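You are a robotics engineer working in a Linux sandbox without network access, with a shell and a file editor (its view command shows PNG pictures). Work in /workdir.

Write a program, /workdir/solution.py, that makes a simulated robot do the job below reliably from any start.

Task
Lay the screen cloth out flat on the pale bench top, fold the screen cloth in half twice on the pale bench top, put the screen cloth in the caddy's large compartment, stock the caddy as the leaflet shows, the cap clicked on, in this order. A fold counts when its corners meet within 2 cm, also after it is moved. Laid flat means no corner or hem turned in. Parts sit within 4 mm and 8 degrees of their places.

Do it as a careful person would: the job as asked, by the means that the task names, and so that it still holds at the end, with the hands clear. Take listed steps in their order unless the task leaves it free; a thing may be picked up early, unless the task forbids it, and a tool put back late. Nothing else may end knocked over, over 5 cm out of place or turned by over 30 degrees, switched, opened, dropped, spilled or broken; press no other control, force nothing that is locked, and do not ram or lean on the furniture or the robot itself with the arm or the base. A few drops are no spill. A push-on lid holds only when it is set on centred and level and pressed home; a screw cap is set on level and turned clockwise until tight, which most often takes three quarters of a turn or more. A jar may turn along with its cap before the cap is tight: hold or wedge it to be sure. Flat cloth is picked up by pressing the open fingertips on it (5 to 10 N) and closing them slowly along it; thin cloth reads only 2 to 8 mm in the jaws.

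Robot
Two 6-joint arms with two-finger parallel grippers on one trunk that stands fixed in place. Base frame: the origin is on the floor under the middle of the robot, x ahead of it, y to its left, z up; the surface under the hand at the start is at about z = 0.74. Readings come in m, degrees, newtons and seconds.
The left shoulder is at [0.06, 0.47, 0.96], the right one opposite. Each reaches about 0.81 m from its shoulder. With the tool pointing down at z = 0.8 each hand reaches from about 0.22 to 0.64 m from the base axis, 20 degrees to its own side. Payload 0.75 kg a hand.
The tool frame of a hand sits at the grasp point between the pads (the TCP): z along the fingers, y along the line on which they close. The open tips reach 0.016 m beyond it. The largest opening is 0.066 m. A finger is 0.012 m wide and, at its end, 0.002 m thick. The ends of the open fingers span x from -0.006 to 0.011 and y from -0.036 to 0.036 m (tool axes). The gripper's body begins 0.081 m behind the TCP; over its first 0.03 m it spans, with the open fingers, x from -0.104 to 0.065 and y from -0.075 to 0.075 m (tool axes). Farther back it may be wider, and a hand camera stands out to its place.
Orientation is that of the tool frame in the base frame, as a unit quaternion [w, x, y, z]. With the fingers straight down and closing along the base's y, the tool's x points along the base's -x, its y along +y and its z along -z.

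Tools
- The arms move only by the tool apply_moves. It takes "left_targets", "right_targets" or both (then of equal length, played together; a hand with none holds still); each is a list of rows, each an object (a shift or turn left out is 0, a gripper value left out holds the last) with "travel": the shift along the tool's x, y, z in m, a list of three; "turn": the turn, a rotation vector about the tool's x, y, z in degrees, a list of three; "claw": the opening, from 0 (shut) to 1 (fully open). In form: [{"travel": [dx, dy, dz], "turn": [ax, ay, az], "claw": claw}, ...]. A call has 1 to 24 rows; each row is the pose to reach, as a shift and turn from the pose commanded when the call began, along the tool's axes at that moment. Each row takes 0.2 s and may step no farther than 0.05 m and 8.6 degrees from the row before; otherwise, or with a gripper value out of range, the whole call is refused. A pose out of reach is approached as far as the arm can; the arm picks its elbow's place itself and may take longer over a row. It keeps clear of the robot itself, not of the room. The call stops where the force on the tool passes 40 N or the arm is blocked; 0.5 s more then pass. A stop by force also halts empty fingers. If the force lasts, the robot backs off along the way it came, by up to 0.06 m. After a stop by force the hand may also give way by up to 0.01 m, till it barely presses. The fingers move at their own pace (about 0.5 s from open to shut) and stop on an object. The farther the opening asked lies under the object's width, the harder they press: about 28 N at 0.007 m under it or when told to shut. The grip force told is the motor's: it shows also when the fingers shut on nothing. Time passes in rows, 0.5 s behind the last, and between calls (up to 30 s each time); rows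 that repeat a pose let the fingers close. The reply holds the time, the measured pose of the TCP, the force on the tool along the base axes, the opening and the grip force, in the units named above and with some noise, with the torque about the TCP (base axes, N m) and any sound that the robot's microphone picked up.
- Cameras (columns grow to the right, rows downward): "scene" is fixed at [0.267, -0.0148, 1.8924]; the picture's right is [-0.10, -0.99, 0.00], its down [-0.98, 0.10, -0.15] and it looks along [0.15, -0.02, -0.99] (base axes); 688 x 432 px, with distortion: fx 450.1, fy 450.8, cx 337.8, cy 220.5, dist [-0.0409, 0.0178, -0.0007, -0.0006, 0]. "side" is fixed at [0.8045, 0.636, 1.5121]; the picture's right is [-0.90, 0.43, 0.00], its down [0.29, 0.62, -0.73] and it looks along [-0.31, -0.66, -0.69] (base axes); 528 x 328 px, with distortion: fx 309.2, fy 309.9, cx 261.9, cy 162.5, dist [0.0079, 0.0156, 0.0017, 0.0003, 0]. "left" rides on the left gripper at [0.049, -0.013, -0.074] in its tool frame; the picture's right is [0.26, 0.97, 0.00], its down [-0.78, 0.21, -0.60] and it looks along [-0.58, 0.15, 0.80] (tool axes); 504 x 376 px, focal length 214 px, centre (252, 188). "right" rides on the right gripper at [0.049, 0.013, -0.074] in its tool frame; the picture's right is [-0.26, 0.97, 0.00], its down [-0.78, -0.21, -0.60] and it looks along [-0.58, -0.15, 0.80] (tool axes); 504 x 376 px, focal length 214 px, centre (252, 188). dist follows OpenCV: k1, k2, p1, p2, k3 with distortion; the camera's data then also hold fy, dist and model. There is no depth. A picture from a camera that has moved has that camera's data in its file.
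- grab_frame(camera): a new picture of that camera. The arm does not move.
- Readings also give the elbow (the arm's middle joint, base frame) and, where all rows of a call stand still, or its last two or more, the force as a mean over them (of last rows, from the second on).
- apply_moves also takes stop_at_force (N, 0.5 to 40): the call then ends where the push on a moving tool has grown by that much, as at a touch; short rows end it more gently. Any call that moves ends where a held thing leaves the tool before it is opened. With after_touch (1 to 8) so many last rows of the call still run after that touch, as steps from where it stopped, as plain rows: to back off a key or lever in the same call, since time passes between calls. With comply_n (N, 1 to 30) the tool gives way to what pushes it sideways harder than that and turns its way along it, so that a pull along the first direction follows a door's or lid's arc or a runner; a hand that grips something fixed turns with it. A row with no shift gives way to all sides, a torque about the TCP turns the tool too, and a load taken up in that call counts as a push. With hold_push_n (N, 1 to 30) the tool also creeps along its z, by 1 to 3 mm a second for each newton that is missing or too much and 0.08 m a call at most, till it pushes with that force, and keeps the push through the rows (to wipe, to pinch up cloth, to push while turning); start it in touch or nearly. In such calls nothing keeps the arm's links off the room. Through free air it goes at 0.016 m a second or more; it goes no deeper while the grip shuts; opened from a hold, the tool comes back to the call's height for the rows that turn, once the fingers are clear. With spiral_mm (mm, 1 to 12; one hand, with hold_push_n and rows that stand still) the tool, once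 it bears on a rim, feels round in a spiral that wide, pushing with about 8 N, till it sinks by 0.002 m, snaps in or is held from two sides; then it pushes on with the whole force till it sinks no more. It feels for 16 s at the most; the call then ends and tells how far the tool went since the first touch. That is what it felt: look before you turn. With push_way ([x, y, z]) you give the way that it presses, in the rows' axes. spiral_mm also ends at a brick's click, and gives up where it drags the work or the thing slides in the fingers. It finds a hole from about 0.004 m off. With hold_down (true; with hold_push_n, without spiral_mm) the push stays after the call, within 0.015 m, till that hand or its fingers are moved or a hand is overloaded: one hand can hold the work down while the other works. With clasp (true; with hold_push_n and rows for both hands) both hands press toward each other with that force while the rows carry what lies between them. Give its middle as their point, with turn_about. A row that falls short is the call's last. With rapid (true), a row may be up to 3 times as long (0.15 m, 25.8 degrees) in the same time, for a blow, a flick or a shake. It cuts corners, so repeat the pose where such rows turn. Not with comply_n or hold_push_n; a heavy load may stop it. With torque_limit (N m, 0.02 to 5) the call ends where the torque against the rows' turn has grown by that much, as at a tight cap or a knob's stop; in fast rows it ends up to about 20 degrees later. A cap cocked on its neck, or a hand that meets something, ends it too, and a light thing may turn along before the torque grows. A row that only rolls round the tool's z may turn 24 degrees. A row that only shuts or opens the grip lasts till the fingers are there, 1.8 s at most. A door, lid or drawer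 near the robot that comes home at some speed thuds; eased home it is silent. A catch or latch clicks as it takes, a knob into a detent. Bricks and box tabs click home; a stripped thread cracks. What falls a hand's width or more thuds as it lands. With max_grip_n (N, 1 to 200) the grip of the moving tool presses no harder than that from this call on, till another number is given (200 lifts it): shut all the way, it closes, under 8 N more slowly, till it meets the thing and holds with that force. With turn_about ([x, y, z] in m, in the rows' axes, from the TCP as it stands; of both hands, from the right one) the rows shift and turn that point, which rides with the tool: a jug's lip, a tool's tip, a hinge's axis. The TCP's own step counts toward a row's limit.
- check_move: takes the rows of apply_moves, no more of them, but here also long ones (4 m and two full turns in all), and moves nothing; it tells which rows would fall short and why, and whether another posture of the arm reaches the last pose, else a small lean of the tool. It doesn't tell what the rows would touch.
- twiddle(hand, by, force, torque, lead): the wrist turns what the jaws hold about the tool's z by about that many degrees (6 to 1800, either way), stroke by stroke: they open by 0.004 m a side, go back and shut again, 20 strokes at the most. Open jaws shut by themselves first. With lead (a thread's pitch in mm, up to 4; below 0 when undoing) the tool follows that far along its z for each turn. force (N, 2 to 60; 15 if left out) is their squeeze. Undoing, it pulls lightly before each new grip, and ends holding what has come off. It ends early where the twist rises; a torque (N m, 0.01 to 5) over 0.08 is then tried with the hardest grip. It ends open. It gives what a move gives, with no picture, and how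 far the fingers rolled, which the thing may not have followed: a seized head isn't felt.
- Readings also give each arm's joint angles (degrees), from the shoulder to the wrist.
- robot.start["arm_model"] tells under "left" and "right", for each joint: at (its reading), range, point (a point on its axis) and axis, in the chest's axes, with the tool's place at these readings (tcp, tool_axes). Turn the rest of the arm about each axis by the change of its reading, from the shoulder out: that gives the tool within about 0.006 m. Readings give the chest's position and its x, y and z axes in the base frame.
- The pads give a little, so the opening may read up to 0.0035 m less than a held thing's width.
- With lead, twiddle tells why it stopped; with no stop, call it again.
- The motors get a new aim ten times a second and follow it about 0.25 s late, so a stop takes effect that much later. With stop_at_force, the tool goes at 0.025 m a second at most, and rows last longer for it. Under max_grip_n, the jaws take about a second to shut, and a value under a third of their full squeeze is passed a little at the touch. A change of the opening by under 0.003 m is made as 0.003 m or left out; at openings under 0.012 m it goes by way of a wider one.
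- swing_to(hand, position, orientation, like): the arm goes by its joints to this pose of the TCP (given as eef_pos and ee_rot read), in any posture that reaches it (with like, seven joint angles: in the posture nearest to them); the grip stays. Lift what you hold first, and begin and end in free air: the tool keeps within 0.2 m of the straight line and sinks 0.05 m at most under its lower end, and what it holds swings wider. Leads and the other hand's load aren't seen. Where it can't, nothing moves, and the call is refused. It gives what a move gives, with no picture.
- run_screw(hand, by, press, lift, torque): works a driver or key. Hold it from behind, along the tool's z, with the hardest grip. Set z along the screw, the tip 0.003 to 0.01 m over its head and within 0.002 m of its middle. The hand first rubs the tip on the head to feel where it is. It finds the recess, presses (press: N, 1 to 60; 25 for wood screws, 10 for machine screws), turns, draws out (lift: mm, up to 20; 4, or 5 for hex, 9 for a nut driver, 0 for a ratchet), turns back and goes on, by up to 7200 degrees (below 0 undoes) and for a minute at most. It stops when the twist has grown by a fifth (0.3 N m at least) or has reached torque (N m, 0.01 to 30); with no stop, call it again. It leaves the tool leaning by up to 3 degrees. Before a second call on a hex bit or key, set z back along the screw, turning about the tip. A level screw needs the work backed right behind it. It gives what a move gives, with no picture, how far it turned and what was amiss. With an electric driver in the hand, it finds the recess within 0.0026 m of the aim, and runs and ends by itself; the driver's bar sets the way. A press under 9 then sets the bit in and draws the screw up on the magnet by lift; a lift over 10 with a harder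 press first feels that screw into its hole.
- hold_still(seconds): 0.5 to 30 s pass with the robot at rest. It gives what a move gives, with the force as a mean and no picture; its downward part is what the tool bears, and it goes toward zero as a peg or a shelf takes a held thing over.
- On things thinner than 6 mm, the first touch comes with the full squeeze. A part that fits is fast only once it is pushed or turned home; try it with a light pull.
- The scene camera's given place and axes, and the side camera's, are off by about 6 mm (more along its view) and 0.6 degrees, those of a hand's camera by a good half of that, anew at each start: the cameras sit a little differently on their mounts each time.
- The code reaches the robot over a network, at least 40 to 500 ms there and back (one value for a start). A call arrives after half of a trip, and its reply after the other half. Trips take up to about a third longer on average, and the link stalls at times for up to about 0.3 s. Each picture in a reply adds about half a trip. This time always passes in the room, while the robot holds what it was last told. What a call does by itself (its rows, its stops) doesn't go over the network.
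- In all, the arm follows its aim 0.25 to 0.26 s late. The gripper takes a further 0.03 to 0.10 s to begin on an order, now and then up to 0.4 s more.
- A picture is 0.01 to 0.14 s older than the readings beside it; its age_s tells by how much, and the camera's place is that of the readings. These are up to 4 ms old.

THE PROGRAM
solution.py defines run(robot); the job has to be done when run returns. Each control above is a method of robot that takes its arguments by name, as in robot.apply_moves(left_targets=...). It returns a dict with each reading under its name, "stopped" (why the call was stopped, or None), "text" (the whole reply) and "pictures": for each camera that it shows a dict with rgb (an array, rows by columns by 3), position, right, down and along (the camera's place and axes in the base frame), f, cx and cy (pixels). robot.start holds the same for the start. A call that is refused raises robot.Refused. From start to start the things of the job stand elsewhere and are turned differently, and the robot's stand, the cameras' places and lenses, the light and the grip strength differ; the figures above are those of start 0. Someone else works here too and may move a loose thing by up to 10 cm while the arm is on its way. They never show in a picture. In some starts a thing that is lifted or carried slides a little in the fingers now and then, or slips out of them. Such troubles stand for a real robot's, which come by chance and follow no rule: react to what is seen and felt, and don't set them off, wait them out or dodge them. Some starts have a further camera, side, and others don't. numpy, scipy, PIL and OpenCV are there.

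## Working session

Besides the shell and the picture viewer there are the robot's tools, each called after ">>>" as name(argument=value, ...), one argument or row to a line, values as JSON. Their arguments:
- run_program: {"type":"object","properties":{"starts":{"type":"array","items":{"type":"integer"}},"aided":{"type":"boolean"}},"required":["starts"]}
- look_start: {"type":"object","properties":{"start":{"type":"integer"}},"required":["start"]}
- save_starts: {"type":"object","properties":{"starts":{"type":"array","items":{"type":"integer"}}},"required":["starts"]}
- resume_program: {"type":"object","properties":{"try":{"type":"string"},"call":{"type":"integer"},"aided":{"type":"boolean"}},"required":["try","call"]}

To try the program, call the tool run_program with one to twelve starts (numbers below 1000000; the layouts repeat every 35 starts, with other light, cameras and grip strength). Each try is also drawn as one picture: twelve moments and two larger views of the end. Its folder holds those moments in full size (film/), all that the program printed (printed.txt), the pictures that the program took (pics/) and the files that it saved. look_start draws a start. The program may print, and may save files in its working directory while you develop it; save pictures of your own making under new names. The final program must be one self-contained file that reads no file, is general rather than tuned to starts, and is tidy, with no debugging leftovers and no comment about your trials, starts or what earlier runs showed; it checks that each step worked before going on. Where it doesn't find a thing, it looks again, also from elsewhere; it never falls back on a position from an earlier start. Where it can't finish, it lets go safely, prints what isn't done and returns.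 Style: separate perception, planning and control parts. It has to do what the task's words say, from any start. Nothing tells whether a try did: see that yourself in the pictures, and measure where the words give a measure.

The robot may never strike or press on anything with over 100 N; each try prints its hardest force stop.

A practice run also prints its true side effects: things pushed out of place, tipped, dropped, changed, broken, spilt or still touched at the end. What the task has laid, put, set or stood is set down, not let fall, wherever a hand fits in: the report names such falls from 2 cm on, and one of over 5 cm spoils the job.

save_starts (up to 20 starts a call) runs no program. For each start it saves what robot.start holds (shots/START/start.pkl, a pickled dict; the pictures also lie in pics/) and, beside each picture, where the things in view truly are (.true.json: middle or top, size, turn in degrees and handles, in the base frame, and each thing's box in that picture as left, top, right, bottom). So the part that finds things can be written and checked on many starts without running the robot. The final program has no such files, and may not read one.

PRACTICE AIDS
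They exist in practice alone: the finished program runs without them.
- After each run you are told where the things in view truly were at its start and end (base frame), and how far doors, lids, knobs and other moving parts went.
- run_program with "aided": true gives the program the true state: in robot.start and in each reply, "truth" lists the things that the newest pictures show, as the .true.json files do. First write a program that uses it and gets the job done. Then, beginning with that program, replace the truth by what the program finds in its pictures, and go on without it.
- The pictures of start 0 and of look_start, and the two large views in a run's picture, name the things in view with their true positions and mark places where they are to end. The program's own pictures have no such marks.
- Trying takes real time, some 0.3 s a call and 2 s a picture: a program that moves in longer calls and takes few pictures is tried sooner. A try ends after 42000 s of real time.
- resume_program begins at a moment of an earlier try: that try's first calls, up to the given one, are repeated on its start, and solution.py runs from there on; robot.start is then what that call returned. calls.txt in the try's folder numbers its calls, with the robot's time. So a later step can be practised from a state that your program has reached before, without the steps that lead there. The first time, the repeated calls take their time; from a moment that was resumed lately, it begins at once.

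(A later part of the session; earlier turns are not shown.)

```bash
cd /workdir; python3 - <<'E'
p='src/23_things_view.py'; s=open(p).read()
a=s.index('BOTTLE = Part('); b=s.index('PARTS = (')
s=s[:a]+'''BOTTLE = Part("screen cleaner", ((0, 17.6, 23, 18, None), (23, 18, 76.6, 18, "blue"), (76.6, 18, 86, 18, "white"),
                                 (86, 18, 90.5, 14.2, "white"), (90.5, 11.2, 103, 11.2, "white"),
                                 (103, 6.6, 118, 6.5, "white")), (1, 4), 0.064, 0.036)
CAP = Part("pump cap", ((0, 13, 31, 13, "blue"),), (0,), 0.022, 0.027)
BRUSH = Part("dusting brush", ((0, 8, 12, 8, None), (12, 8, 64.3, 8, "orange"), (64.3, 8.3, 79.2, 8.3, None),
                               (79.2, 7.5, 104, 12, "dark"), (104, 12, 112, 8.6, "dark")), (1, 4), 0.058, 0.016, 88, 38)
TUBE = Part("swab tube", ((0, 13, 34, 13, "white"), (34, 13, 74, 13, "green"), (74, 13, 78.7, 13, None),
                          (78.7, 13.4, 90, 13.4, "green")), (3,), 0.07, 0.027)
BULB = Part("air bulb", ((0, 15, 18.4, 15, "red"), (18.4, 15, 33, 22.5, "red"), (33, 22.5, 46, 25, "red"),
                         (46, 25, 62, 20.5, "red"), (62, 20.5, 78, 7.5, "red"), (78, 5.4, 122, 1.8, "dark")), (3,), 0.051, 0.05, 78)
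'''+s[b:]
open(p,'w').write(s)
E
cd dev; python3 build.py; cat > a4.py <<'E'
from eg import *
S={BOTTLE:[0.103,0.076,0.036,0.019,0.022],BRUSH:[0.103,0.028,0.036,0.009,0.012],TUBE:[0.103,-0.015,0.036,0.0143,0.0173],BULB:[0.103,-0.072,0.024,0.016,0.019]}
C=np.array([direction(a) for a in range(0,360,6)])
def sc(d,part,p,off,blurk=0.6):
    v=d['view']; tot=0
    if blurk not in v.cache: v.cache[blurk]=np.log(blur(v.rgb.mean(2),blurk)+4)
    c=d['c']+off[:2]+p[:2]; 
    for r,sg in ((p[3],1),(p[4],-1)):
        P=np.c_[c+r*C,np.full(len(C),BENCH_Z+p[2]+off[2])]; px=v.project(P); n=unit(v.project(P+np.c_[C,0*C[:,0]]*1e-4)-px)
        ok=v.inside(px,3)&(sample(v.hidden,px)==0)
        g=sg*(sample(v.cache[blurk],px+blurk*1.3*n)-sample(v.cache[blurk],px-blurk*1.3*n)); tot+=(g.clip(-.1,.3)*ok).mean()
    return tot/2
R={}
for s in (13,19,27,31):
    D=kept('033_start%d/k*.pkl'%s); c=np.array(D[0]['truth']["caddy's large compartment"]['top'][:2])+[0.036,0]
    for d in D:
        d['c']=c; d['parts']=[p for p in S if p.name not in d.get('seated',[])]
        if 'part' in d: d['view']=hide(d['view'],Sighting(PN[d['part']],*d['guess']),4)
        for n in d.get('seated',[]):
            if PN[n] in S: d['view']=hide(d['view'],resting(PN[n],c+S[PN[n]][:2],0.744),5)
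    D=[d for d in D if length(d['view'].pose.place[:2]-c-[0.1,0])<0.2]
    for d in D:
        f=lambda x,b: sum(sc(d,p,np.array(S[p]),np.r_[x,0],b) for p in d['parts'])
        x=max(itertools.product(np.arange(-.008,.0081,.002),repeat=2),key=lambda x:f(x,1.2)); d['off']=np.r_[climb(lambda x:f(x,.6),x,[.001,.001]),0]; d['s']=f(d['off'][:2],.6)
    R[s]=[d for d in D if d['s']>0.05]
for it in range(3):
    for p in S:
        ds=[d for D in R.values() for d in D if p in d['parts']]
        S[p]=climb(lambda q: sum(sc(d,p,q,d['off']) for d in ds),S[p],[.0005]*5)
    for D in R.values():
        for d in D: d['off']=climb(lambda x: sum(sc(d,p,S[p],x) for p in d['parts'])-0.002*(x[2]/.001)**2,d['off'],[.0005]*3)
for p in S: print(p.name,(S[p]*1000).round(1))
for s,D in R.items():
    for d in D: print(d['f'],d.get('part'),(d['off']*1000).round(1),'%.2f'%d['s'],round(heading(d['view'].pose.axes[:,2])))
E
time python3 a4.py 2>&1 | tail -60
```

```text
screen cleaner [103.   76.3  35.6  19.9  22.2]
dusting brush [102.9  28.3  35.4   8.8  11.8]
swab tube [103.1 -14.7  35.5  13.8  17.1]
air bulb [103.3 -72.   25.4  15.8  19.2]
033s13/k047_caddy None [0.7 4.5 0.1] 0.31 74
033s13/k052_caddy None [0.5 5.  0.4] 0.20 -105
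033s13/k056_caddy None [0.4 4.7 0.1] 0.43 -10
033s13/k089_held screen cleaner [0.4 4.3 1.1] 0.39 -15
033s13/k094_above screen cleaner [0.5 4.4 0.9] 0.49 -15
033s13/k134_held pump cap [-0.2  4.3  0.8] 0.49 -15
033s13/k140_above pump cap [0.1 4.5 0.9] 0.47 -15
033s13/k159_held dusting brush [1.2 4.7 0. ] 0.14 66
033s13/k164_above dusting brush [ 1.2  4.8 -0.6] 0.08 66
033s13/k204_held swab tube [0.5 4.9 1. ] 0.26 -90
033s13/k228_held air bulb [0.8 4.5 0.9] 0.20 36
033s13/k233_above air bulb [2.3 5.2 0. ] 0.08 35
033s13/k261_held air bulb [0.8 4.  1.5] 0.18 33
033s13/k266_above air bulb [2.  4.7 0. ] 0.07 33
033s19/k047_caddy None [ 2.1  2.3 -0.8] 0.33 74
033s19/k052_caddy None [ 1.7  2.8 -0. ] 0.21 -105
033s19/k056_caddy None [ 1.5  2.3 -0.4] 0.57 -10
033s19/k085_held screen cleaner [ 1.7  2.3 -0. ] 0.51 -16
033s19/k090_above screen cleaner [1.7 2.2 0. ] 0.60 -15
033s19/k107_held pump cap [ 1.8  1.9 -0.6] 0.58 -24
033s19/k113_above pump cap [ 2.2  2.1 -0.4] 0.56 -24
033s19/k134_held dusting brush [ 2.2  1.5 -0.4] 0.12 66
033s19/k139_above dusting brush [ 2.1  1.7 -0.1] 0.10 66
033s19/k182_held swab tube [1.9 2.8 0.3] 0.31 -91
033s19/k218_held air bulb [1.4 2.  0.4] 0.20 35
033s19/k222_above air bulb [2.2 1.1 0. ] 0.06 34
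033s27/k047_caddy None [ 4.8  3.  -0.9] 0.35 75
033s27/k052_caddy None [ 4.4  3.7 -0.3] 0.20 -105
033s27/k056_caddy None [ 4.5  2.9 -0.3] 0.53 -10
033s27/k068_held screen cleaner [ 4.7  3.3 -0.1] 0.34 6
033s27/k072_above screen cleaner [ 4.9  2.7 -0.8] 0.32 5
033s27/k109_held pump cap [4.1 3.8 0.2] 0.58 1
033s27/k115_above pump cap [ 4.5  3.5 -0.2] 0.57 -1
033s27/k135_held dusting brush [4.6 2.1 0.1] 0.17 66
033s27/k140_above dusting brush [ 5.4  3.1 -1.2] 0.08 66
033s27/k200_held swab tube [ 4.9  2.4 -0.1] 0.21 60
033s27/k205_above swab tube [ 5.   3.  -0.5] 0.12 60
033s27/k220_held air bulb [ 4.6  2.7 -0.1] 0.13 33
033s31/k047_caddy None [-1.   0.4 -0.7] 0.33 75
033s31/k052_caddy None [-1.8  0.9  0.5] 0.18 -105
033s31/k056_caddy None [-1.3 -0.4 -0.3] 0.51 -11
033s31/k086_held screen cleaner [-1.7 -0.2 -0. ] 0.75 1
033s31/k091_above screen cleaner [-1.3 -0.2  0. ] 0.58 1
033s31/k109_held pump cap [-2.2  0.3  0.4] 0.58 1
033s31/k115_above pump cap [-1.7  0.3  0.4] 0.55 0
033s31/k133_held dusting brush [ 0.5  0.2 -1.3] 0.12 66
033s31/k172_held swab tube [-1.2 -0.6  0.3] 0.22 60
033s31/k177_above swab tube [-1.1 -0.1 -0.4] 0.12 60
033s31/k195_held air bulb [-1.4 -0.2 -0. ] 0.12 34
real	0m34.895s
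user	0m34.054s
sys	0m0.229s
```

```bash
cd /workdir; python3 - <<'E'
p='src/23_things_view.py'; s=open(p).read()
s=s.replace('''        return np.array([band[:4] for band in self.bands]).reshape(-1, 2) / 1000

''','''        return np.array([band[:4] for band in self.bands]).reshape(-1, 2) / 1000

    @property
    def rings(self):
        """The heights and radii at which it ends, steps in or out, or changes colour."""
        rings = [self.bands[0][:2], self.bands[-1][2:4]]
        for below, above in zip(self.bands, self.bands[1:]):
            if abs(below[3] - above[1]) > 0.9:
                rings += [below[2:4], above[:2]]
            elif below[4] != above[4]:
                rings.append(above[:2])
        return np.array(rings) / 1000

''')
s=s.replace('''    def scored(self, view):''','''    def edges(self, eye):
        """Points on the edges that the part shows to an eye, and the ways in which the edges run there."""
        level = (eye - self.foot) @ self.axis
        towards = eye - self.at(level)
        frame = np.array([unit(towards), np.cross(self.axis, unit(towards))])
        spoke = lambda angle: np.stack([np.cos(angle), np.sin(angle)], -1) @ frame
        points, ways = [], []
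        for (low, near), (high, far) in self.part.profile.reshape(-1, 2, 2):
            slope, heights = (far - near) / (high - low), np.arange(low + 0.001, high, 0.002)
            grazing = (near + slope * (level - low)) / length(towards)
            for angle in (np.arccos(grazing), -np.arccos(grazing)) if abs(grazing) < 1 else ():
                points.append(self.at(heights) + np.outer(near + slope * (heights - low), spoke(angle)))
                ways.append(np.tile(self.axis + slope * spoke(angle), (len(heights), 1)))
        for height, radius in self.part.rings:
            angles = np.arange(0, 2 * np.pi, 0.0015 / radius)
            points.append(self.at(height) + radius * spoke(angles))
            ways.append(spoke(angles + np.pi / 2))
        points, ways = np.vstack(points), np.vstack(ways)
        rays = points[:, None] + unit(eye - points)[:, None] * np.geomspace(0.001, 0.1, 12)[:, None] - self.foot
        heights = rays @ self.axis
        within = np.interp(heights, *self.part.profile.T, left=0, right=0) - length(rays - heights[..., None] * self.axis)
        shown = (within < 0.0002).all(1)
        return points[shown], ways[shown]

    def scored(self, view):''')
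a=s.index('def fit_held('); b=s.index('def guesses_at(')
s=s[:a]+'''def crispness(view, sighting, scale):
    """From 0 to 1: how clearly the picture has edges where the part would show them, within scale pixels."""
    if ("logs", scale) not in view.cache:
        view.cache["logs", scale] = log_colours(view.rgb, 0.7 * scale) * np.float32([1.5, 1.5, 1.0])
    points, ways = sighting.edges(view.pose.place)
    pixels = view.project(points)
    shown = view.inside(pixels, 2) & (sample(view.hidden, pixels) == 0)
    if shown.sum() < 10:
        return 0.0
    step = scale * normals_of(pixels[shown], view.project(points[shown] + 0.0005 * ways[shown]))
    one, other = remap(view.cache["logs", scale], np.float32([pixels[shown] + step, pixels[shown] - step]))
    contrast = length(one - other)
    return float((contrast / (contrast + 0.15)).sum() / (shown.sum() + 0.1 * (~shown).sum()))


def fit_edges(view, moved, steps, starts):
    """The sighting, of all that moved gives for values of about the size of steps, whose edges show best."""
    steps = np.array(steps)
    merit = lambda x, scale: crispness(view, moved(x), scale) - 0.006 * np.log1p((x / steps) ** 2).sum()
    starts = starts[:1] + sorted(starts[1:], key=lambda x: -merit(x, 3))[:2]
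    fits = [climb(lambda x: merit(x, 1), climb(lambda x: merit(x, 3), start, steps, 1), steps / 2, 1) for start in starts]
    best = moved(max(fits, key=lambda x: merit(x, 1)))
    return replace(best, score=crispness(view, best, 1))


def fit_held(view, guess, hand):
    """A part between the pads: it may have slid, or turned about the line on which they close."""
    def moved(x):
        turn = turn_matrix(np.radians(x[3] * hand.axes[:, 1] + x[4] * np.cross(hand.axes[:, 1], guess.axis)))
        return Sighting(guess.part, hand.point(x[:3]) + turn @ (guess.foot - hand.place), turn @ guess.axis)

    slides = [np.r_[-slide * UP @ hand.axes, turn, 0] for slide in (0, 0.004, 0.008, 0.012, 0.017, -0.005)
              for turn in (0, -5, 5, -10, 10, -16, 16, -23, 23, -31, 31)]
    return fit_edges(view.unmasked(), moved, [0.002, 0.001, 0.002, 2, 0.7], slides)


'''+s[b:]
s=s.replace('''def climb(score, start, steps):
    """The values near start for which the score is highest."""
    start, steps = np.array(start, float), np.array(steps, float)
    for scale in (1.0, 0.4):''','''def climb(score, start, steps, rounds=2):
    """The values near start for which the score is highest."""
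    start, steps = np.array(start, float), np.array(steps, float)
    for scale in (1.0, 0.4)[:rounds]:''')
open(p,'w').write(s)
p='src/10_geometry.py'; s=open(p).read()
s=s.replace('''    def distort(self, xy):''','''    def unmasked(self):
        view = self.without(False)
        view.hidden = np.zeros_like(self.hidden)
        return view

    def distort(self, xy):''')
open(p,'w').write(s)
E
cd dev; python3 build.py; cat > a5.py <<'E'
from kd import *
import time
for s in sys.argv[1:]:
  for d in kept('033_start%s/k*.pkl'%s):
    if 'part' not in d or 'grip' in d['f']: continue
    g=Sighting(PN[d['part']],*d['guess']); h=Pose(*d['hand']); t0=time.time(); f=fit_held(d['view'],g,h); T=d['truth'][d['part']]
    c=np.array(T['centre']); 
    print(d['f'],d['part'][-5:],d['side'][0],'guess-true',((g.middle-c)*1000).round(1),'fit-true',((f.middle-c)*1000).round(1),'tilt %.1f %.1f true %s'%(g.tilt,f.tilt,T['tilt']),'score %.2f'%f.score,'t %.1f'%(time.time()-t0))
E
python3 a5.py 2 8 2>&1 | tail -70
```

```text
033s2/k065_held eaner l guess-true [ 6.6 -1.3  0.1] fit-true [ 6.3 -0.3 -1.2] tilt 0.2 1.6 true 0 score 0.60 t 0.9
033s2/k067_held eaner l guess-true [ 4.9 -1.3 -0.8] fit-true [ 5.2 -0.7 -1.9] tilt 0.1 1.6 true 0 score 0.59 t 0.8
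033s2/k086_held eaner r guess-true [ 3.7  1.3 -0.4] fit-true [ 4.6  1.8 -1.6] tilt 0.4 1.2 true 0 score 0.64 t 1.1
033s2/k088_held eaner r guess-true [1.3 0.7 2.4] fit-true [2.5 0.2 0.3] tilt 0.2 0.9 true 0 score 0.65 t 1.1
033s2/k093_above eaner r guess-true [1.9 1.  1.7] fit-true [2.6 0.5 0.1] tilt 0.3 0.5 true 0 score 0.66 t 0.8
033s2/k107_held p cap r guess-true [ 1.  -0.4 -1.9] fit-true [ 2.6  0.5 -3.1] tilt 0.4 1.1 true 0 score 0.76 t 0.3
033s2/k112_held p cap r guess-true [-0.5 -0.4  2.6] fit-true [ 1.4  0.2 -0. ] tilt 0.1 0.8 true 0 score 0.74 t 0.3
033s2/k115_above p cap r guess-true [ 0.1 -0.2  3.7] fit-true [2.3 0.6 0.8] tilt 0.3 0.2 true 0 score 0.75 t 0.4
033s2/k121_held p cap r guess-true [1.6 0.5 0.8] fit-true [ 3.2  0.2 -0.1] tilt 1.1 16.4 true 21 score 0.75 t 0.3
033s2/k137_held p cap r guess-true [5.4 1.9 1. ] fit-true [1.8 0.6 1.1] tilt 0.2 1.1 true 1 score 0.74 t 0.4
033s2/k141_held p cap r guess-true [5.3 1.7 0.8] fit-true [1.5 0.7 1.1] tilt 0.3 0.9 true 1 score 0.76 t 0.3
033s2/k147_above p cap r guess-true [5.4 1.7 0.9] fit-true [2.5 0.8 0.8] tilt 0.5 0.4 true 0 score 0.75 t 0.3
033s2/k164_held brush r guess-true [ 3.7 -1.3  2.7] fit-true [ 5.3  1.9 -3.4] tilt 0.5 0.6 true 1 score 0.76 t 0.6
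033s2/k167_held brush r guess-true [ 2.3 -2.6  6.4] fit-true [3.7 1.  0.3] tilt 0.2 0.2 true 0 score 0.73 t 0.8
033s2/k172_above brush r guess-true [ 3.  -1.9  7.6] fit-true [4.4 0.9 0.4] tilt 0.3 6.5 true 7 score 0.72 t 0.8
033s2/k188_held  tube l guess-true [ 1.5  1.7 -1.5] fit-true [ 4.9 -0.7 -1.8] tilt 0.2 1.5 true 1 score 0.70 t 0.6
033s2/k190_held  tube l guess-true [ 2.2  4.6 -2.9] fit-true [ 4.3  1.  -2.9] tilt 0.3 1.2 true 1 score 0.69 t 0.6
033s2/k209_held  tube r guess-true [3.5 2.4 1.8] fit-true [ 3.7  1.7 -1.8] tilt 0.5 0.9 true 1 score 0.70 t 0.7
033s2/k212_held  tube r guess-true [2.3 0.7 3.6] fit-true [ 2.5 -0.2  0.5] tilt 0.2 0.8 true 1 score 0.76 t 0.7
033s2/k217_above  tube r guess-true [2.5 1.1 3. ] fit-true [ 2.9  0.3 -0.1] tilt 0.0 1.0 true 1 score 0.75 t 0.8
033s2/k232_held  bulb r guess-true [3.8 0.1 0.1] fit-true [ 5.1  3.4 -4.4] tilt 0.2 0.1 true 0 score 0.70 t 0.5
033s2/k235_held  bulb r guess-true [ 0.3 -1.3  3.3] fit-true [ 3.3  1.4 -0.5] tilt 0.3 1.0 true 2 score 0.70 t 0.6
033s2/k240_above  bulb r guess-true [ 1.5 -1.   3.1] fit-true [ 5.1  2.4 -1.3] tilt 0.2 1.6 true 1 score 0.71 t 0.6
033s8/k066_held eaner l guess-true [ 3.6 -2.4 -0.5] fit-true [ 4.  -2.4  0.1] tilt 0.4 1.3 true 0 score 0.64 t 0.9
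033s8/k068_held eaner l guess-true [ 2.5 -1.4 -0.8] fit-true [ 2.8 -1.4 -1.5] tilt 0.2 0.6 true 0 score 0.60 t 0.8
033s8/k087_held eaner r guess-true [ 1.5 -0.9  0.1] fit-true [ 2.7 -0.4 -0.4] tilt 0.2 0.8 true 0 score 0.64 t 0.9
033s8/k089_held eaner r guess-true [ 0.3 -1.6  5.5] fit-true [ 1.6 -2.3  0.7] tilt 0.4 0.5 true 0 score 0.68 t 0.9
033s8/k094_above eaner r guess-true [ 0.1 -1.8  1.7] fit-true [ -2.5  -2.  -10.6] tilt 0.8 5.7 true 7 score 0.44 t 0.8
033s8/k110_held p cap r guess-true [-1.5  0.4  1.1] fit-true [0.6 0.1 1.1] tilt 0.3 0.7 true 1 score 0.75 t 0.3
033s8/k115_held p cap r guess-true [-3.3 -0.6  4.2] fit-true [-0.9 -1.4  2.2] tilt 0.1 0.1 true 1 score 0.75 t 0.4
033s8/k121_above p cap r guess-true [-3.8 -1.1  4.2] fit-true [-1.6 -1.7  2.5] tilt 0.1 0.8 true 1 score 0.75 t 0.3
033s8/k137_held brush r guess-true [ 2.1 -0.5 11.9] fit-true [ 3.1  0.1 -0.2] tilt 0.4 0.3 true 0 score 0.73 t 0.6
033s8/k140_held brush r guess-true [ 0.9 -2.5 13.2] fit-true [ 1.8 -1.4  0.9] tilt 0.1 0.4 true 1 score 0.71 t 0.6
033s8/k145_above brush r guess-true [ 2.5  1.7 12.4] fit-true [ 1.3 -1.6  1.2] tilt 0.2 22.1 true 21 score 0.68 t 0.7
033s8/k162_held  tube l guess-true [ 3.1 -1.   0. ] fit-true [ 3.4 -0.6 -0.9] tilt 0.3 0.6 true 1 score 0.67 t 0.7
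033s8/k164_held  tube l guess-true [ 1.9 -0.7 -0.7] fit-true [ 2.4 -0.7 -2. ] tilt 0.5 0.5 true 1 score 0.67 t 0.6
033s8/k180_held  tube r guess-true [ 0.8 -1.9 -1.7] fit-true [ 2.2 -0.4 -0.8] tilt 0.1 0.7 true 1 score 0.69 t 0.6
033s8/k183_held  tube r guess-true [-0.8  0.2  0. ] fit-true [ 0.  -1.9  0.7] tilt 0.2 0.5 true 0 score 0.79 t 0.6
033s8/k185_above  tube r guess-true [0.  0.6 0.1] fit-true [-0.1 -1.7  0.6] tilt 0.1 0.8 true 0 score 0.77 t 0.6
033s8/k198_held  bulb r guess-true [3.1 0.3 0.4] fit-true [ 4.   0.6 -1.2] tilt 0.1 1.5 true 1 score 0.71 t 0.6
033s8/k201_held  bulb r guess-true [ 1.  -1.4  2.4] fit-true [ 1.6 -2.   1.2] tilt 0.2 1.2 true 1 score 0.70 t 0.6
033s8/k206_above  bulb r guess-true [ 1.4 -0.5  1.7] fit-true [ 3.2 -0.6 -0. ] tilt 0.4 2.0 true 0 score 0.72 t 0.6
```

```bash
cd /workdir; python3 - <<'E'
p='src/23_things_view.py'; s=open(p).read()
s=s.replace('''    least_lean: float = 0.0       # the fingers must come at this angle to its axis, or more
''','''    least_lean: float = 0.0       # the fingers must come at this angle to its axis, or more
    soft: tuple = ()              # the bands that give in a grip
''')
s=s.replace('''(78, 5.4, 122, 1.8, "dark")), (3,), 0.051, 0.05, 78)''','''(78, 5.4, 122, 1.8, "dark")),
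            (3,), 0.051, 0.05, 78, soft=(1, 2, 3))''')
s=s.replace('''in self.part.profile.reshape(-1, 2, 2):
            slope''','''in np.delete(self.part.profile.reshape(-1, 2, 2), self.part.soft, 0):
            slope''')
open(p,'w').write(s)
E
cd dev; python3 build.py; cat > a6.py <<'E'
from kd import *
for s in (13,19,27,31):
  for d in kept('033_start%s/k*.pkl'%s):
    if 'part' not in d or 'grip' in d['f'] or d['guess'][0][1]>-0.3: continue
    g=Sighting(PN[d['part']],*d['guess']); h=Pose(*d['hand']);  f=fit_held(d['view'],g,h); T=d['truth'][d['part']]
    c=np.r_[T['centre'][:2],T['centre'][2]-g.part.height/2]-np.r_[{13:(-.0005,-.0045),19:(-.0018,-.0022),27:(-.0046,-.003),31:(.0014,0)}[s],0]
    x=''
    if g.part is BULB: f2=fit_held(d['view'],replace(g,part=replace(BULB,soft=())),h); x=((f2.foot-c)*1000).round(1),round(f2.tilt,1)
    print(d['f'],d['part'][-5:],'guess',((g.foot-c)*1000).round(1),'fit',((f.foot-c)*1000).round(1),'tilt %.1f true %s'%(f.tilt,T['tilt']),'score %.2f'%f.score,x)
E
python3 a6.py 2>&1 | tail -70
```

```text
033s13/k089_held eaner guess [-1.   0.8 -0.8] fit [-0.5  0.8  0.9] tilt 1.2 true 1 score 0.64 
033s13/k094_above eaner guess [-1.4  1.1 -0.9] fit [-1.1  0.9  1. ] tilt 1.4 true 1 score 0.65 
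033s13/k134_held p cap guess [-1.3  1.2  0.8] fit [-1.7  0.9  1.9] tilt 1.1 true 1 score 0.74 
033s13/k140_above p cap guess [-1.1  0.7  0.6] fit [-1.5  0.2  1.5] tilt 0.7 true 1 score 0.73 
033s13/k159_held brush guess [ 0.7  1.3 -1.1] fit [ 1.8 -0.   1. ] tilt 0.9 true 1 score 0.73 
033s13/k164_above brush guess [ 0.2  1.4 -0.8] fit [ 1.3 -0.3  1.5] tilt 1.2 true 1 score 0.72 
033s13/k204_held  tube guess [0.6 1.3 1.3] fit [0.9 1.4 0.8] tilt 0.8 true 1 score 0.77 
033s13/k209_above  tube guess [0.7 0.5 1.7] fit [0.7 1.3 1.2] tilt 0.7 true 1 score 0.76 
033s13/k228_held  bulb guess [-0.2  0.2  2.3] fit [0.9 2.2 1.8] tilt 1.2 true 1 score 0.72 (array([2.2, 2.6, 1.5]), 1.1)
033s13/k233_above  bulb guess [-0.1  0.2  1.4] fit [1.9 1.4 1.1] tilt 0.7 true 1 score 0.74 (array([2.7, 2.3, 0.8]), 1.1)
033s13/k240_held  bulb guess [ 4.5 -1.3 -3.1] fit [ 2.9 -0.4  1.9] tilt 3.0 true 4 score 0.69 (array([ 5.5, -5.2,  1.5]), 3.0)
033s13/k259_held  bulb guess [ 0.3 -0.   0.6] fit [ 1.9 -2.6  1.1] tilt 0.5 true 0 score 0.71 (array([ 2.2, -2.7,  0.7]), 0.8)
033s13/k261_held  bulb guess [ 0.6 -0.5  0.5] fit [3.7 0.8 0.8] tilt 0.4 true 1 score 0.72 (array([3.6, 1.2, 0.4]), 0.6)
033s13/k266_above  bulb guess [-0.  -0.1  0.3] fit [2.4 1.1 0.6] tilt 0.6 true 1 score 0.73 (array([2.4, 1.5, 0.4]), 0.8)
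033s19/k085_held eaner guess [-0.3 -0.1  0.3] fit [-0.3 -0.3  0.8] tilt 0.9 true 0 score 0.64 
033s19/k090_above eaner guess [-0.6  0.7 -0.4] fit [-0.7  0.5 -0. ] tilt 1.1 true 0 score 0.64 
033s19/k107_held p cap guess [0.7 0.3 1.3] fit [-1.   0.6  0.8] tilt 0.6 true 1 score 0.72 
033s19/k113_above p cap guess [ 0.4  0.1 -0.3] fit [-0.6  0.4 -0.4] tilt 0.2 true 0 score 0.72 
033s19/k134_held brush guess [0.  0.8 0.5] fit [1.2 2.5 0.7] tilt 1.9 true 3 score 0.70 
033s19/k139_above brush guess [ 0.4 -0.  -0.2] fit [1.6 1.4 0.7] tilt 1.5 true 2 score 0.69 
033s19/k182_held  tube guess [-0.   1.7 -0.5] fit [0.3 1.5 0.2] tilt 0.1 true 0 score 0.74 
033s19/k185_above  tube guess [ 0.2  1.6 -1. ] fit [ 0.7  1.1 -0.4] tilt 0.6 true 0 score 0.73 
033s19/k218_held  bulb guess [1.6 2.1 1.3] fit [ 1.9  1.9 -1.2] tilt 1.2 true 0 score 0.73 (array([ 2. ,  2. , -1.6]), 1.9)
033s19/k222_above  bulb guess [1.5 1.3 1. ] fit [ 1.6  0.3 -1.1] tilt 1.5 true 0 score 0.75 (array([ 1.9,  0.4, -1.6]), 2.1)
033s27/k068_held eaner guess [2.  1.2 0.6] fit [-0.8  0.5  0.9] tilt 2.7 true 0 score 0.67 
033s27/k072_above eaner guess [ 1.3  1.1 -0.5] fit [-1.5  0.1 -0.2] tilt 2.8 true 0 score 0.68 
033s27/k109_held p cap guess [-0.2  1.1  0.6] fit [-1.1  0.9  0.7] tilt 0.6 true 0 score 0.74 
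033s27/k115_above p cap guess [-1.   0.2  0.6] fit [-1.5  0.1  1. ] tilt 0.8 true 0 score 0.73 
033s27/k135_held brush guess [-0.4  1.2  1.3] fit [-1.4  0.9  0.7] tilt 1.8 true 2 score 0.71 
033s27/k140_above brush guess [0.7 1.8 0.4] fit [-0.4  0.8  0.6] tilt 1.5 true 2 score 0.70 
033s27/k200_held  tube guess [0.4 1.3 3.3] fit [ 0.3 -0.8 -0.2] tilt 0.7 true 1 score 0.73 
033s27/k205_above  tube guess [0.2 1.8 2.2] fit [ 0.4 -0.4 -0.7] tilt 0.3 true 0 score 0.73 
033s27/k220_held  bulb guess [0.8 1.7 0.8] fit [ 0.7  0.9 -0.8] tilt 1.5 true 1 score 0.73 (array([ 1.2,  1.4, -1.7]), 2.0)
033s27/k223_above  bulb guess [0.4 1.1 0.8] fit [ 0.2  0.5 -1. ] tilt 1.0 true 1 score 0.73 (array([ 0.3,  0.8, -1.6]), 1.6)
033s31/k086_held eaner guess [-0.5  0.5  0.5] fit [-0.6  0.3  0.9] tilt 0.6 true 1 score 0.62 
033s31/k091_above eaner guess [-0.5  0.8  0.6] fit [-0.7  0.8  0.9] tilt 1.0 true 1 score 0.63 
033s31/k109_held p cap guess [-0.6 -0.4 -1.4] fit [-1.  -0.5  0.5] tilt 0.7 true 1 score 0.71 
033s31/k115_above p cap guess [-0.2 -0.3 -1.2] fit [-0.6 -0.3  0.8] tilt 1.1 true 0 score 0.70 
033s31/k133_held brush guess [0.8 2.6 1.3] fit [1.  0.5 0.7] tilt 0.3 true 0 score 0.67 
033s31/k138_above brush guess [1.7 2.6 1.1] fit [1.9 0.5 0.8] tilt 0.3 true 1 score 0.67 
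033s31/k172_held  tube guess [-0.9 -1.6  0.2] fit [ 0.  -0.9 -0.5] tilt 0.5 true 1 score 0.70 
033s31/k177_above  tube guess [-0.3 -0.6  1.1] fit [ 0.6 -0.2  0.3] tilt 0.5 true 1 score 0.71 
033s31/k195_held  bulb guess [-0.6 -0.5  1.4] fit [-0.3  0.9 -0.4] tilt 2.0 true 2 score 0.71 (array([-0.1,  1.5, -1.6]), 3.5)
033s31/k200_above  bulb guess [-0.5 -0.7  2. ] fit [-0.6  1.3 -0.4] tilt 2.6 true 2 score 0.73 (array([-0.7,  1.9, -0.7]), 2.9)
```

```bash
cd /workdir; grep -h "STOPPED" runs/03[23]_*/log.txt | cut -d' ' -f3- | cut -c1-150 | sort | uniq -c | sort -rn | head -12; python3 - <<'E'
import json,glob
rows=[]
for s in range(35):
    f=glob.glob('/workdir/shots/%d/*scene*.true.json'%s)+glob.glob('/workdir/shots/%d/pics/*scene*.true.json'%s)
    if not f: print(s,'none'); continue
    T=json.load(open(f[0])); T=T if isinstance(T,list) else T.get('things',T)
    t={x['name']:x for x in T}
    g=lambda n: t[n].get('centre',t[n].get('top')) if n in t else None
    b=g('pale bench top')
    print(s,'d',[round(b[0]-.645,2),round(b[1]+.14,2)],' '.join('%s(%d,%d%s)'%(n.split()[1][:4],g(n)[0]*100,g(n)[1]*100,' L' if t[n].get('tilt',0)>20 else '') if g(n) else n.split()[1][:4]+'?' for n in ('screen cloth','screen cleaner','pump cap','dusting brush','swab tube','air bulb')))
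E
```

```text
      7 NOTE apply_moves stopped in row 10 (right hand): it sank and bears again, or is held from two sides; the commanded pose is now the measured one STOPPE
      2 NOTE apply_moves heard: snap STOPPED None {'heard': 'snap'}
0 d [0.0, 0.0] clot(48,12) clea(41,30) cap(42,20) brus(33,18) tube(34,10) bulb(30,-9)
1 d [0.05, 0.05] clot(54,17) clea(48,30) cap(32,16) brus(38,23) tube(53,-5) bulb(32,9)
2 d [0.0, 0.0] clot(48,10) clea(49,25) cap(31,13) brus(32,20) tube(33,29) bulb(33,4)
3 d [0.0, 0.05] clot(51,21) clea(33,32) cap(49,33) brus(33,23) tube(45,14) bulb(29,41)
4 d [-0.05, 0.0] clot(47,8) clea(36,27) cap(36,13) brus(27,19) tube(41,18) bulb(34,-3)
5 d [0.0, 0.05] clot(54,20) clea(42,34) cap(44,22) brus(33,23) tube(33,40) bulb(42,9)
6 d [0.0, 0.1] clot(53,20) clea(27,38) cap? brus(33,28) tube(45,36) bulb(32,13)
7 d [-0.05, 0.05] clot(46,15) clea(36,36) cap(32,-1) brus(28,23) tube(35,5) bulb(34,27)
8 d [-0.05, -0.05] clot(48,12) clea(44,19) cap(27,2) brus(28,13) tube(30,28) bulb(37,1)
9 d [0.0, 0.0] clot(48,12) clea(53,25) cap(40,9) brus(31,16) tube(29,21) bulb(46,1)
10 d [0.0, 0.0] clot(47,21) clea(28,18) cap(42,10) brus(34,18) tube(37,0) bulb(32,28)
11 d [0.0, 0.05] clot(57,22) clea(52,8) cap(45,28) brus(33,23) tube(30,33) bulb(36,2)
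12 d [0.0, 0.0] clot(50,7) clea(41,32) cap(27,18) brus(33,18) tube(43,21) bulb(30,-9)
13 d [0.0, -0.05] clot(44,6) clea(31,16) cap(55,15) brus(32,10) tube(41,21) bulb(55,-5)
14 d [0.0, 0.0] clot(51,9) clea(31,35) cap(50,19) brus(31,16) tube(29,8) bulb(40,5)
15 d [0.0, 0.0] clot(54,10) clea(39,24) cap(50,-3) brus(33,18) tube(31,23) bulb(48,22)
16 d [0.0, -0.05] clot(55,12) clea(50,19) cap(50,-4) brus(30,12) tube(43,-5) bulb(46,6)
17 d [0.0, 0.05] clot(49,19) clea(48,4) cap(27,29) brus(33,23) tube(36,5) bulb(43,30)
18 d [0.05, 0.05] clot(55,18) clea(56,4) cap(47,-3) brus(36,25) tube(47,22) bulb(36,15)
19 d [0.0, -0.05] clot(43,7) clea(34,31) cap(51,2) brus(33,13) tube(47,13) bulb(48,19)
20 d [0.0, 0.0] clot(51,14) clea(47,-4) cap(32,26) brus(31,18) tube(41,36) bulb(30,3)
21 d [0.05, 0.05] clot(58,14) clea(46,23) cap(53,-1) brus(36,20) tube(40,39) bulb(55,12)
22 d [-0.05, -0.05] clot(50,10) clea(45,3) cap(35,24) brus(27,12) tube(41,28) bulb(34,-6)
23 d [-0.05, 0.05] clot(43,21) clea(37,4) cap(31,36) brus(26,25) tube(36,38) bulb(42,29)
24 d [0.0, -0.05] clot(47,12) clea(43,30) cap(49,4) brus(33,11) tube(36,27) bulb(31,2)
25 d [0.0, 0.05] clot(53,21) clea(47,31) cap(42,38) brus(32,24) tube(49,12) bulb(39,1)
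26 d [0.0, 0.1] clot(51,27) clea(27,39) cap(27,29) brus(33,28) tube(27,9) bulb(43,9)
27 d [0.0, 0.0] clot(45,21) clea(46,7) cap(39,31) brus(30,16) tube(47,35 L) bulb(30,1)
28 d [0.0, 0.05] clot(45,21) clea(51,28) cap(47,35) brus(33,23) tube(30,13) bulb(31,31)
29 d [0.0, -0.05] clot(47,11) clea(41,12) cap(26,19) brus(35,15) tube(40,20) bulb(35,-18)
30 d [0.0, 0.0] clot(43,10) clea(45,18) cap(38,19) brus(33,18) tube(31,36) bulb(28,-1)
31 d [0.0, 0.0] clot(43,14) clea(52,8) cap(28,3) brus(32,20) tube(28,36) bulb(42,-8)
32 d [0.05, 0.1] clot(52,18) clea(42,17) cap(34,20) brus(36,29) tube(46,11) bulb(46,37)
33 d [0.0, 0.0] clot(52,17) clea(50,4) cap(41,34) brus(33,18) tube(27,21) bulb(38,4)
34 d [-0.05, 0.05] clot(40,18) clea(43,29) cap(34,9) brus(27,23) tube(36,32) bulb(43,11)
```

```bash
cd /workdir; python3 - <<'E'
p='src/23_things_view.py'; s=open(p).read()
s=s.replace('''def crispness(view, sighting, scale):
    """From 0 to 1: how clearly the picture has edges where the part would show them, within scale pixels."""''','''def crispness(view, sighting, scale, above=0.0):
    """From 0 to 1: how clearly the picture has the part's edges, within scale pixels, from some height up."""''')
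s=s.replace('''    shown = view.inside(pixels, 2) & (sample(view.hidden, pixels) == 0)
    if shown.sum() < 10:''','''    shown = view.inside(pixels, 2) & (sample(view.hidden, pixels) == 0) & (points[:, 2] > above)
    if shown.sum() < 10:''')
s=s.replace("def fit_edges(view, moved, steps, starts):","def fit_edges(view, moved, steps, starts, above=0.0):")
s=s.replace("crispness(view, moved(x), scale) - 0.006","crispness(view, moved(x), scale, above) - 0.006")
s=s.replace("score=crispness(view, best, 1))","score=crispness(view, best, 1, above))")
s=s.replace('''    return fit_edges(view.unmasked(), moved, [0.002, 0.001, 0.002, 2, 0.7], slides)
''','''    seen = fit_edges(view.unmasked(), moved, [0.002, 0.001, 0.002, 2, 0.7], slides)
    return replace(seen, axis=guess.axis) if seen.axis @ guess.axis > np.cos(np.radians(3)) else seen


def fit_seated(view, guess, above):
    """A part that should stand in its place, though maybe a little aslant or too high."""
    moved = lambda x: Sighting(guess.part, guess.foot + x[:3], unit(guess.axis + np.r_[np.radians(x[3:]), 0]))
    starts = [[x, y, 0, 0, 0] for x in (0, -0.004, 0.004) for y in (0, -0.004, 0.004)]
    return fit_edges(view, moved, [0.002, 0.002, 0.001, 1, 1], starts, above)
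''')
open(p,'w').write(s)

p='src/24_bench.py'; s=open(p).read()
a=s.index('SOCKETS = {'); b=s.index('CAP_SEAT')
s=s[:a]+'''SOCKETS = {     # from left to right as the leaflet has them: place in the caddy, height and middle radius of the rim
    BOTTLE: ((0.103, 0.0762), 0.0357, 0.021), BRUSH: ((0.103, 0.0282), 0.0357, 0.0103),
    TUBE: ((0.103, -0.0148), 0.0357, 0.0155), BULB: ((0.103, -0.072), 0.0252, 0.0175)}
COLLAR = 0.103                    # the height on the bottle of the collar over which the cap goes
'''+s[b:]
s=s.replace("CAP_SEAT = 0.089 ","CAP_SEAT = 0.0925")
a=s.index('def fit_sockets('); b=s.index('class Bench')
s=s[:a]+'''def fit_sockets(view, caddy, part, empty):
    """The caddy moved to where the empty sockets' rims shine, one of them best; and how clearly that one shows."""
    shade = np.log(blur(view.rgb.mean(2), 0.6) + 4)
    moved = lambda x: replace(caddy, middle=caddy.middle + x)

    def shine(box, which):
        hole, inner, outer, beside = (sample(shade, view.project(rim_points(box, which, wider)))
                                      for wider in (-0.0022, -0.0008, 0.0008, 0.0022))
        steps = (inner - hole).clip(-0.1, 0.3) + (outer - beside).clip(-0.1, 0.3)
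        return (steps * rim_in_view(view, box, which)).mean()

    everywhere = itertools.product(np.arange(-0.015, 0.0151, 0.0015), repeat=2)
    rough = max(everywhere, key=lambda x: sum(shine(moved(x), which) for which in empty))
    best = moved(climb(lambda x: shine(moved(x), part), rough, [0.001, 0.001]))
    return best, shine(best, part)


'''+s[b:]
s=s.replace('''    def without_seated(self, view):
        for part in self.seated:
            view = hide(view, self.seat(part), margin=4)
        return view
''','''    def without_seated(self, view, but=None):
        for part in self.seated:
            view = view if part is but else hide(view, self.seat(part), margin=4)
        return view

    def in_seat(self, view, part):
        """Whether a picture from close by shows the part in its place."""
        seat = self.seat(part)
        seen = fit_seated(self.without_seated(view, but=part) if part is not CAP else view, seat, CADDY.top)
        log('in_seat', part.name, mm(seen.middle - seat.middle), 'tilt %.1f score %.2f' % (seen.tilt, seen.score), true_part(RIG[0], part))  #D
        shot(view, 'seat', seen.pieces())  #D
        return seen.score > 0.42 and length(seen.middle - seat.middle) < 0.007 and seen.tilt < 7
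''')
open(p,'w').write(s)

p='src/50_control.py'; s=open(p).read()
s=s.replace("self.scene_pose, self.reply = None, None","self.scene_pose, self.reply, self.heard = None, None, \"\"")
s=s.replace('''        self.reply = reply
''','''        self.reply, self.heard = reply, self.heard + str(reply.get("heard") or "")
''')
a=s.index('    def press(self'); b=s.index('    def grip(self')
s=s[:a]+'''    def settle(self, side, tolerance=0.001, tries=3):
        """In free air, trim the command until the hand is at its goal."""
        arm = self.arms[side]
        for _ in range(tries):
            if length(arm.pose.tip - arm.goal.tip) < tolerance:
                break
            error = arm.aim - arm.joints
            turned = (error * arm.way < 0) & (abs(error) > 0.1)
            arm.trim -= np.where(turned, 0.0, error * (abs(error) > 0.03))
            arm.way = np.where(turned, np.sign(error), arm.way)
            self.play({side: [arm.goal] * 2})

    def ease_down(self, side, pose):
        """Come down to a pose in free air by small steps, trimming the command after each."""
        arm = self.arms[side]
        for height in (0.007, 0.0035, 0.0):
            self.play({side: straight(arm.goal, pose.shifted(UP * height), speed=0.04) + [pose.shifted(UP * height)]})
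            arm.trim -= np.clip(0.8 * (arm.aim - arm.joints), -0.4, 0.4)

'''+s[b:]
open(p,'w').write(s)

p='src/52_part_skills.py'; s=open(p).read()
s=s.replace("""        keep(rig.look(self.side), 'grip', self)  #D
""","")
s=s.replace("""        seen = replace(guess, score=1)
""","""        seen = fit_held(self.view, guess, hand)
""")
s=s.replace("if seen.score < 0.25:","if seen.score < 0.4:")
s=s.replace('''and gentle on the cap and the bulb
''','''and gentle on the cap and the bulb
NUDGES = [(-0.7, 0), (-3, 0), (-1, 2), (-1, -2), (1.8, 0)]      # mm away from the shoulder and across, to find a hole
''')
s=s.replace('''    def check_hold(self):''','''    @property
    def foot(self):
        return self.held.carried(self.grip, self.arm.pose).foot

    def check_hold(self):''')
a=s.index('    def set_down(self')
s=s[:a]+'''    def set_down(self, foot):
        """Stand the part on the bench, and see that it stays up."""
        self.carry(self.pose_for(at_height(foot, CARRY_Z)))
        self.inspect()
        self.go_to(self.pose_for(foot + UP * 0.016))
        self.inspect()
        self.rig.ease_down(self.side, self.pose_for(foot + UP * 0.004))
        self.go_to(self.pose_for(foot - UP * 0.002), speed=0.02)
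        log('down', mm(self.arm.pose.tip - self.arm.goal.tip), self.arm.force, true_part(self.rig, self.part))  #D
        self.bench.loose[self.part] = resting(self.part, foot, foot[2])
        self.let_go()
        self.bench.update_from_hand(self.rig.look(self.side), self.part)
        log('set', mm(foot), true_part(self.rig, self.part))  #D

    def find_socket(self):
        """Bring the part beside its socket and see where the middle of its rim is."""
        bench = self.bench
        above = self.pose_for(at_height(bench.seat(self.part).foot, OVER_CADDY_Z))
        self.carry(peeping_pose(self.arm.errors, bench, self.grip, self.held, self.view, above, bench.solids()))
        view = bench.without_seated(self.inspect())
        caddy, shine = fit_sockets(view, bench.caddy, self.part, [part for part in SOCKETS if part not in bench.seated])
        log('socket', mm(caddy.middle - bench.caddy.middle), 'shine %.2f' % shine, 'share %.2f' % rim_in_view(view, caddy, self.part).mean(), mm(caddy.place(SOCKETS[self.part][0])))  #D
        shot(view, 'socket', [(rim_points(caddy, self.part), None)])  #D
        if shine < 0.1:
            raise Mishap(f"the socket of the {self.part.name} cannot be seen")
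        bench.note_caddy(caddy)
        return rim_points(caddy, self.part).mean(0)

    def find_collar(self):
        """Bring the cap over the bottle and see where the middle of the bottle's collar is."""
        bottle = self.bench.seat(BOTTLE)
        beside = bottle.at(BOTTLE.height + 0.016) + 0.06 * unit(at_height(self.foot - bottle.foot, 0))
        if self.foot[2] < bottle.at(COLLAR)[2]:
            self.carry(self.pose_for(at_height(beside, OVER_CADDY_Z + 0.04)))
            self.go_to(self.pose_for(beside))
        self.go_to(self.pose_for(bottle.at(BOTTLE.height + 0.016)))
        seen = fit_seated(self.inspect(), bottle, CADDY.top)
        log('bottle', mm(seen.at(COLLAR)), '%.2f tilt %.1f' % (seen.score, seen.tilt), true_part(self.rig, BOTTLE))  #D
        shot(self.view, 'bottle', seen.pieces())  #D
        if seen.score < 0.4:
            raise Mishap(f"the {BOTTLE.name} cannot be seen in its socket")
        self.go_to(self.pose_for(seen.at(BOTTLE.height + 0.008)))
        return seen.at(COLLAR)

    def sink(self, find_hole):
        """Lower the part's foot to just below a rim, trying round about if it bears on the rim."""
        for nudge in NUDGES:
            hole = find_hole()
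            aim = hole + rot_z(heading(hole - SHOULDER[self.side])) @ at_height(nudge, 0) / 1000
            self.go_to(self.pose_for(aim + UP * 0.015))
            self.inspect()
            self.rig.ease_down(self.side, self.pose_for(aim + UP * 0.003))
            log('above', mm(self.foot - hole), true_part(self.rig, self.part))  #D
            self.go_to(self.pose_for(aim - UP * 0.009), speed=0.025)
            log('sunk', mm(self.foot - hole), self.arm.force, true_part(self.rig, self.part))  #D
            if self.foot[2] < hole[2] - 0.0045:
                return
            self.go_to(self.pose_for(aim + UP * 0.022))
        raise Mishap(f"the {self.part.name} does not go in")

    def seat(self):
        """Stand the part in its socket."""
        self.sink(self.find_socket)
        self.go_to(self.pose_for(self.bench.seat(self.part).foot - UP * 0.001), speed=0.04)
        log('seated', mm(self.arm.pose.tip - self.arm.goal.tip), self.arm.force, true_part(self.rig, self.part))  #D
        self.let_go()

    def put_on_bottle(self):
        """Set the cap on the bottle's collar, then press on it with the shut fingers till it clicks."""
        rig = self.rig
        rig.heard = ""
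        self.sink(self.find_collar)
        self.go_to(self.arm.goal.shifted(-UP * 0.003), speed=0.03)
        top = Pose.with_tip(self.bench.seat(CAP).at(CAP.height), self.arm.goal.axes)
        self.let_go()
        if "snap" in rig.heard or not self.bench.in_seat(rig.look(self.side), CAP):
            return
        push = -UP - 0.35 * unit(at_height(top.tip - SHOULDER[self.side], 0))       # the soft arm gives outwards
        rig.grip({self.side: 0.0}, rows=1)
        rig.move(self.side, top.shifted(UP * 0.016))
        rig.ease_down(self.side, top.shifted(UP * 0.004))
        for depth in (0.0, 0.01, 0.016, 0.022, 0.028):
            stopped = rig.move(self.side, top.shifted(push * depth), speed=0.02)["stopped"]
            log('press', depth, mm(self.arm.pose.tip - top.tip), self.arm.force, true_part(rig, CAP))  #D
            if stopped or "snap" in rig.heard:
                break
        rig.move(self.side, top, top.shifted(UP * 0.02), speed=0.05)
        rig.withdraw(self.side)
'''
open(p,'w').write(s)

p='src/32_plan_parts.py'; s=open(p).read()
s=s.replace('''passes over the tray and the caddy
''','''passes over the tray and the caddy
OVER_CADDY_Z = BENCH_Z + 0.053
''')
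open(p,'w').write(s)

p='src/62_part_jobs.py'; s=open(p).read()
a=s.index('def stock_part(')
s=s[:a]+'''def stock_part(rig, bench, part):
    """Put one part in its place, by way of the middle of the bench if the right hand cannot reach it."""
    relay = lambda spots: length(spots - [bench.corner[0] + 0.12, -0.06])
    for _ in range(10):
        survey(rig, bench)
        sighting = locate(rig, bench, part)
        plan = plan_transfer(rig.errors["right"], bench, sighting, [bench.seat(part)]) if sighting.standing else None
        if plan and plan.cost < 8:
            if handle(rig, bench, part, plan, Handler.put_on_bottle if part is CAP else Handler.seat):
                if bench.in_seat(rig.look("right"), part):
                    return bench.seated.append(part)
        elif not shift_part(rig, bench, part, [], relay) and not make_way(rig, bench, part, []):
            raise Trouble(f"no hand can get at the {part.name}")
    raise Trouble(f"the {part.name} could not be put in its place")
'''
open(p,'w').write(s)
E
cat > dev/t1.py <<'E'
def run(robot):
    rig=begin(robot); bench=Bench(get_ready(rig)); checkpoint(rig,'ready')
    for part in PARTS:
        try:
            if part is CAP and BOTTLE not in bench.seated: continue
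            stock_part(rig,bench,part); checkpoint(rig,part.name[-4:].strip())
        except Trouble as e: log('TROUBLE',e)
        except Exception: log(traceback.format_exc()); break
    survey(rig,bench); log('END',[true_part(rig,p) for p in PARTS])
E
cd dev; python3 build.py dbg.py t1.py; python3 -m pyflakes ../solution.py 2>&1 | head; grep -n "^def at_height" -A4 lib.py; grep -n "^def heading" -A3 lib.py
```

```text
python3.13: No module named pyflakes
89:def at_height(point, z):
90-    return np.array([point[0], point[1], z])
91-
92-
93-def hand_axes(yaw, lean=0.0):
77:def heading(vector):
78-    return float(np.degrees(np.arctan2(vector[1], vector[0])))
79-
80-
```

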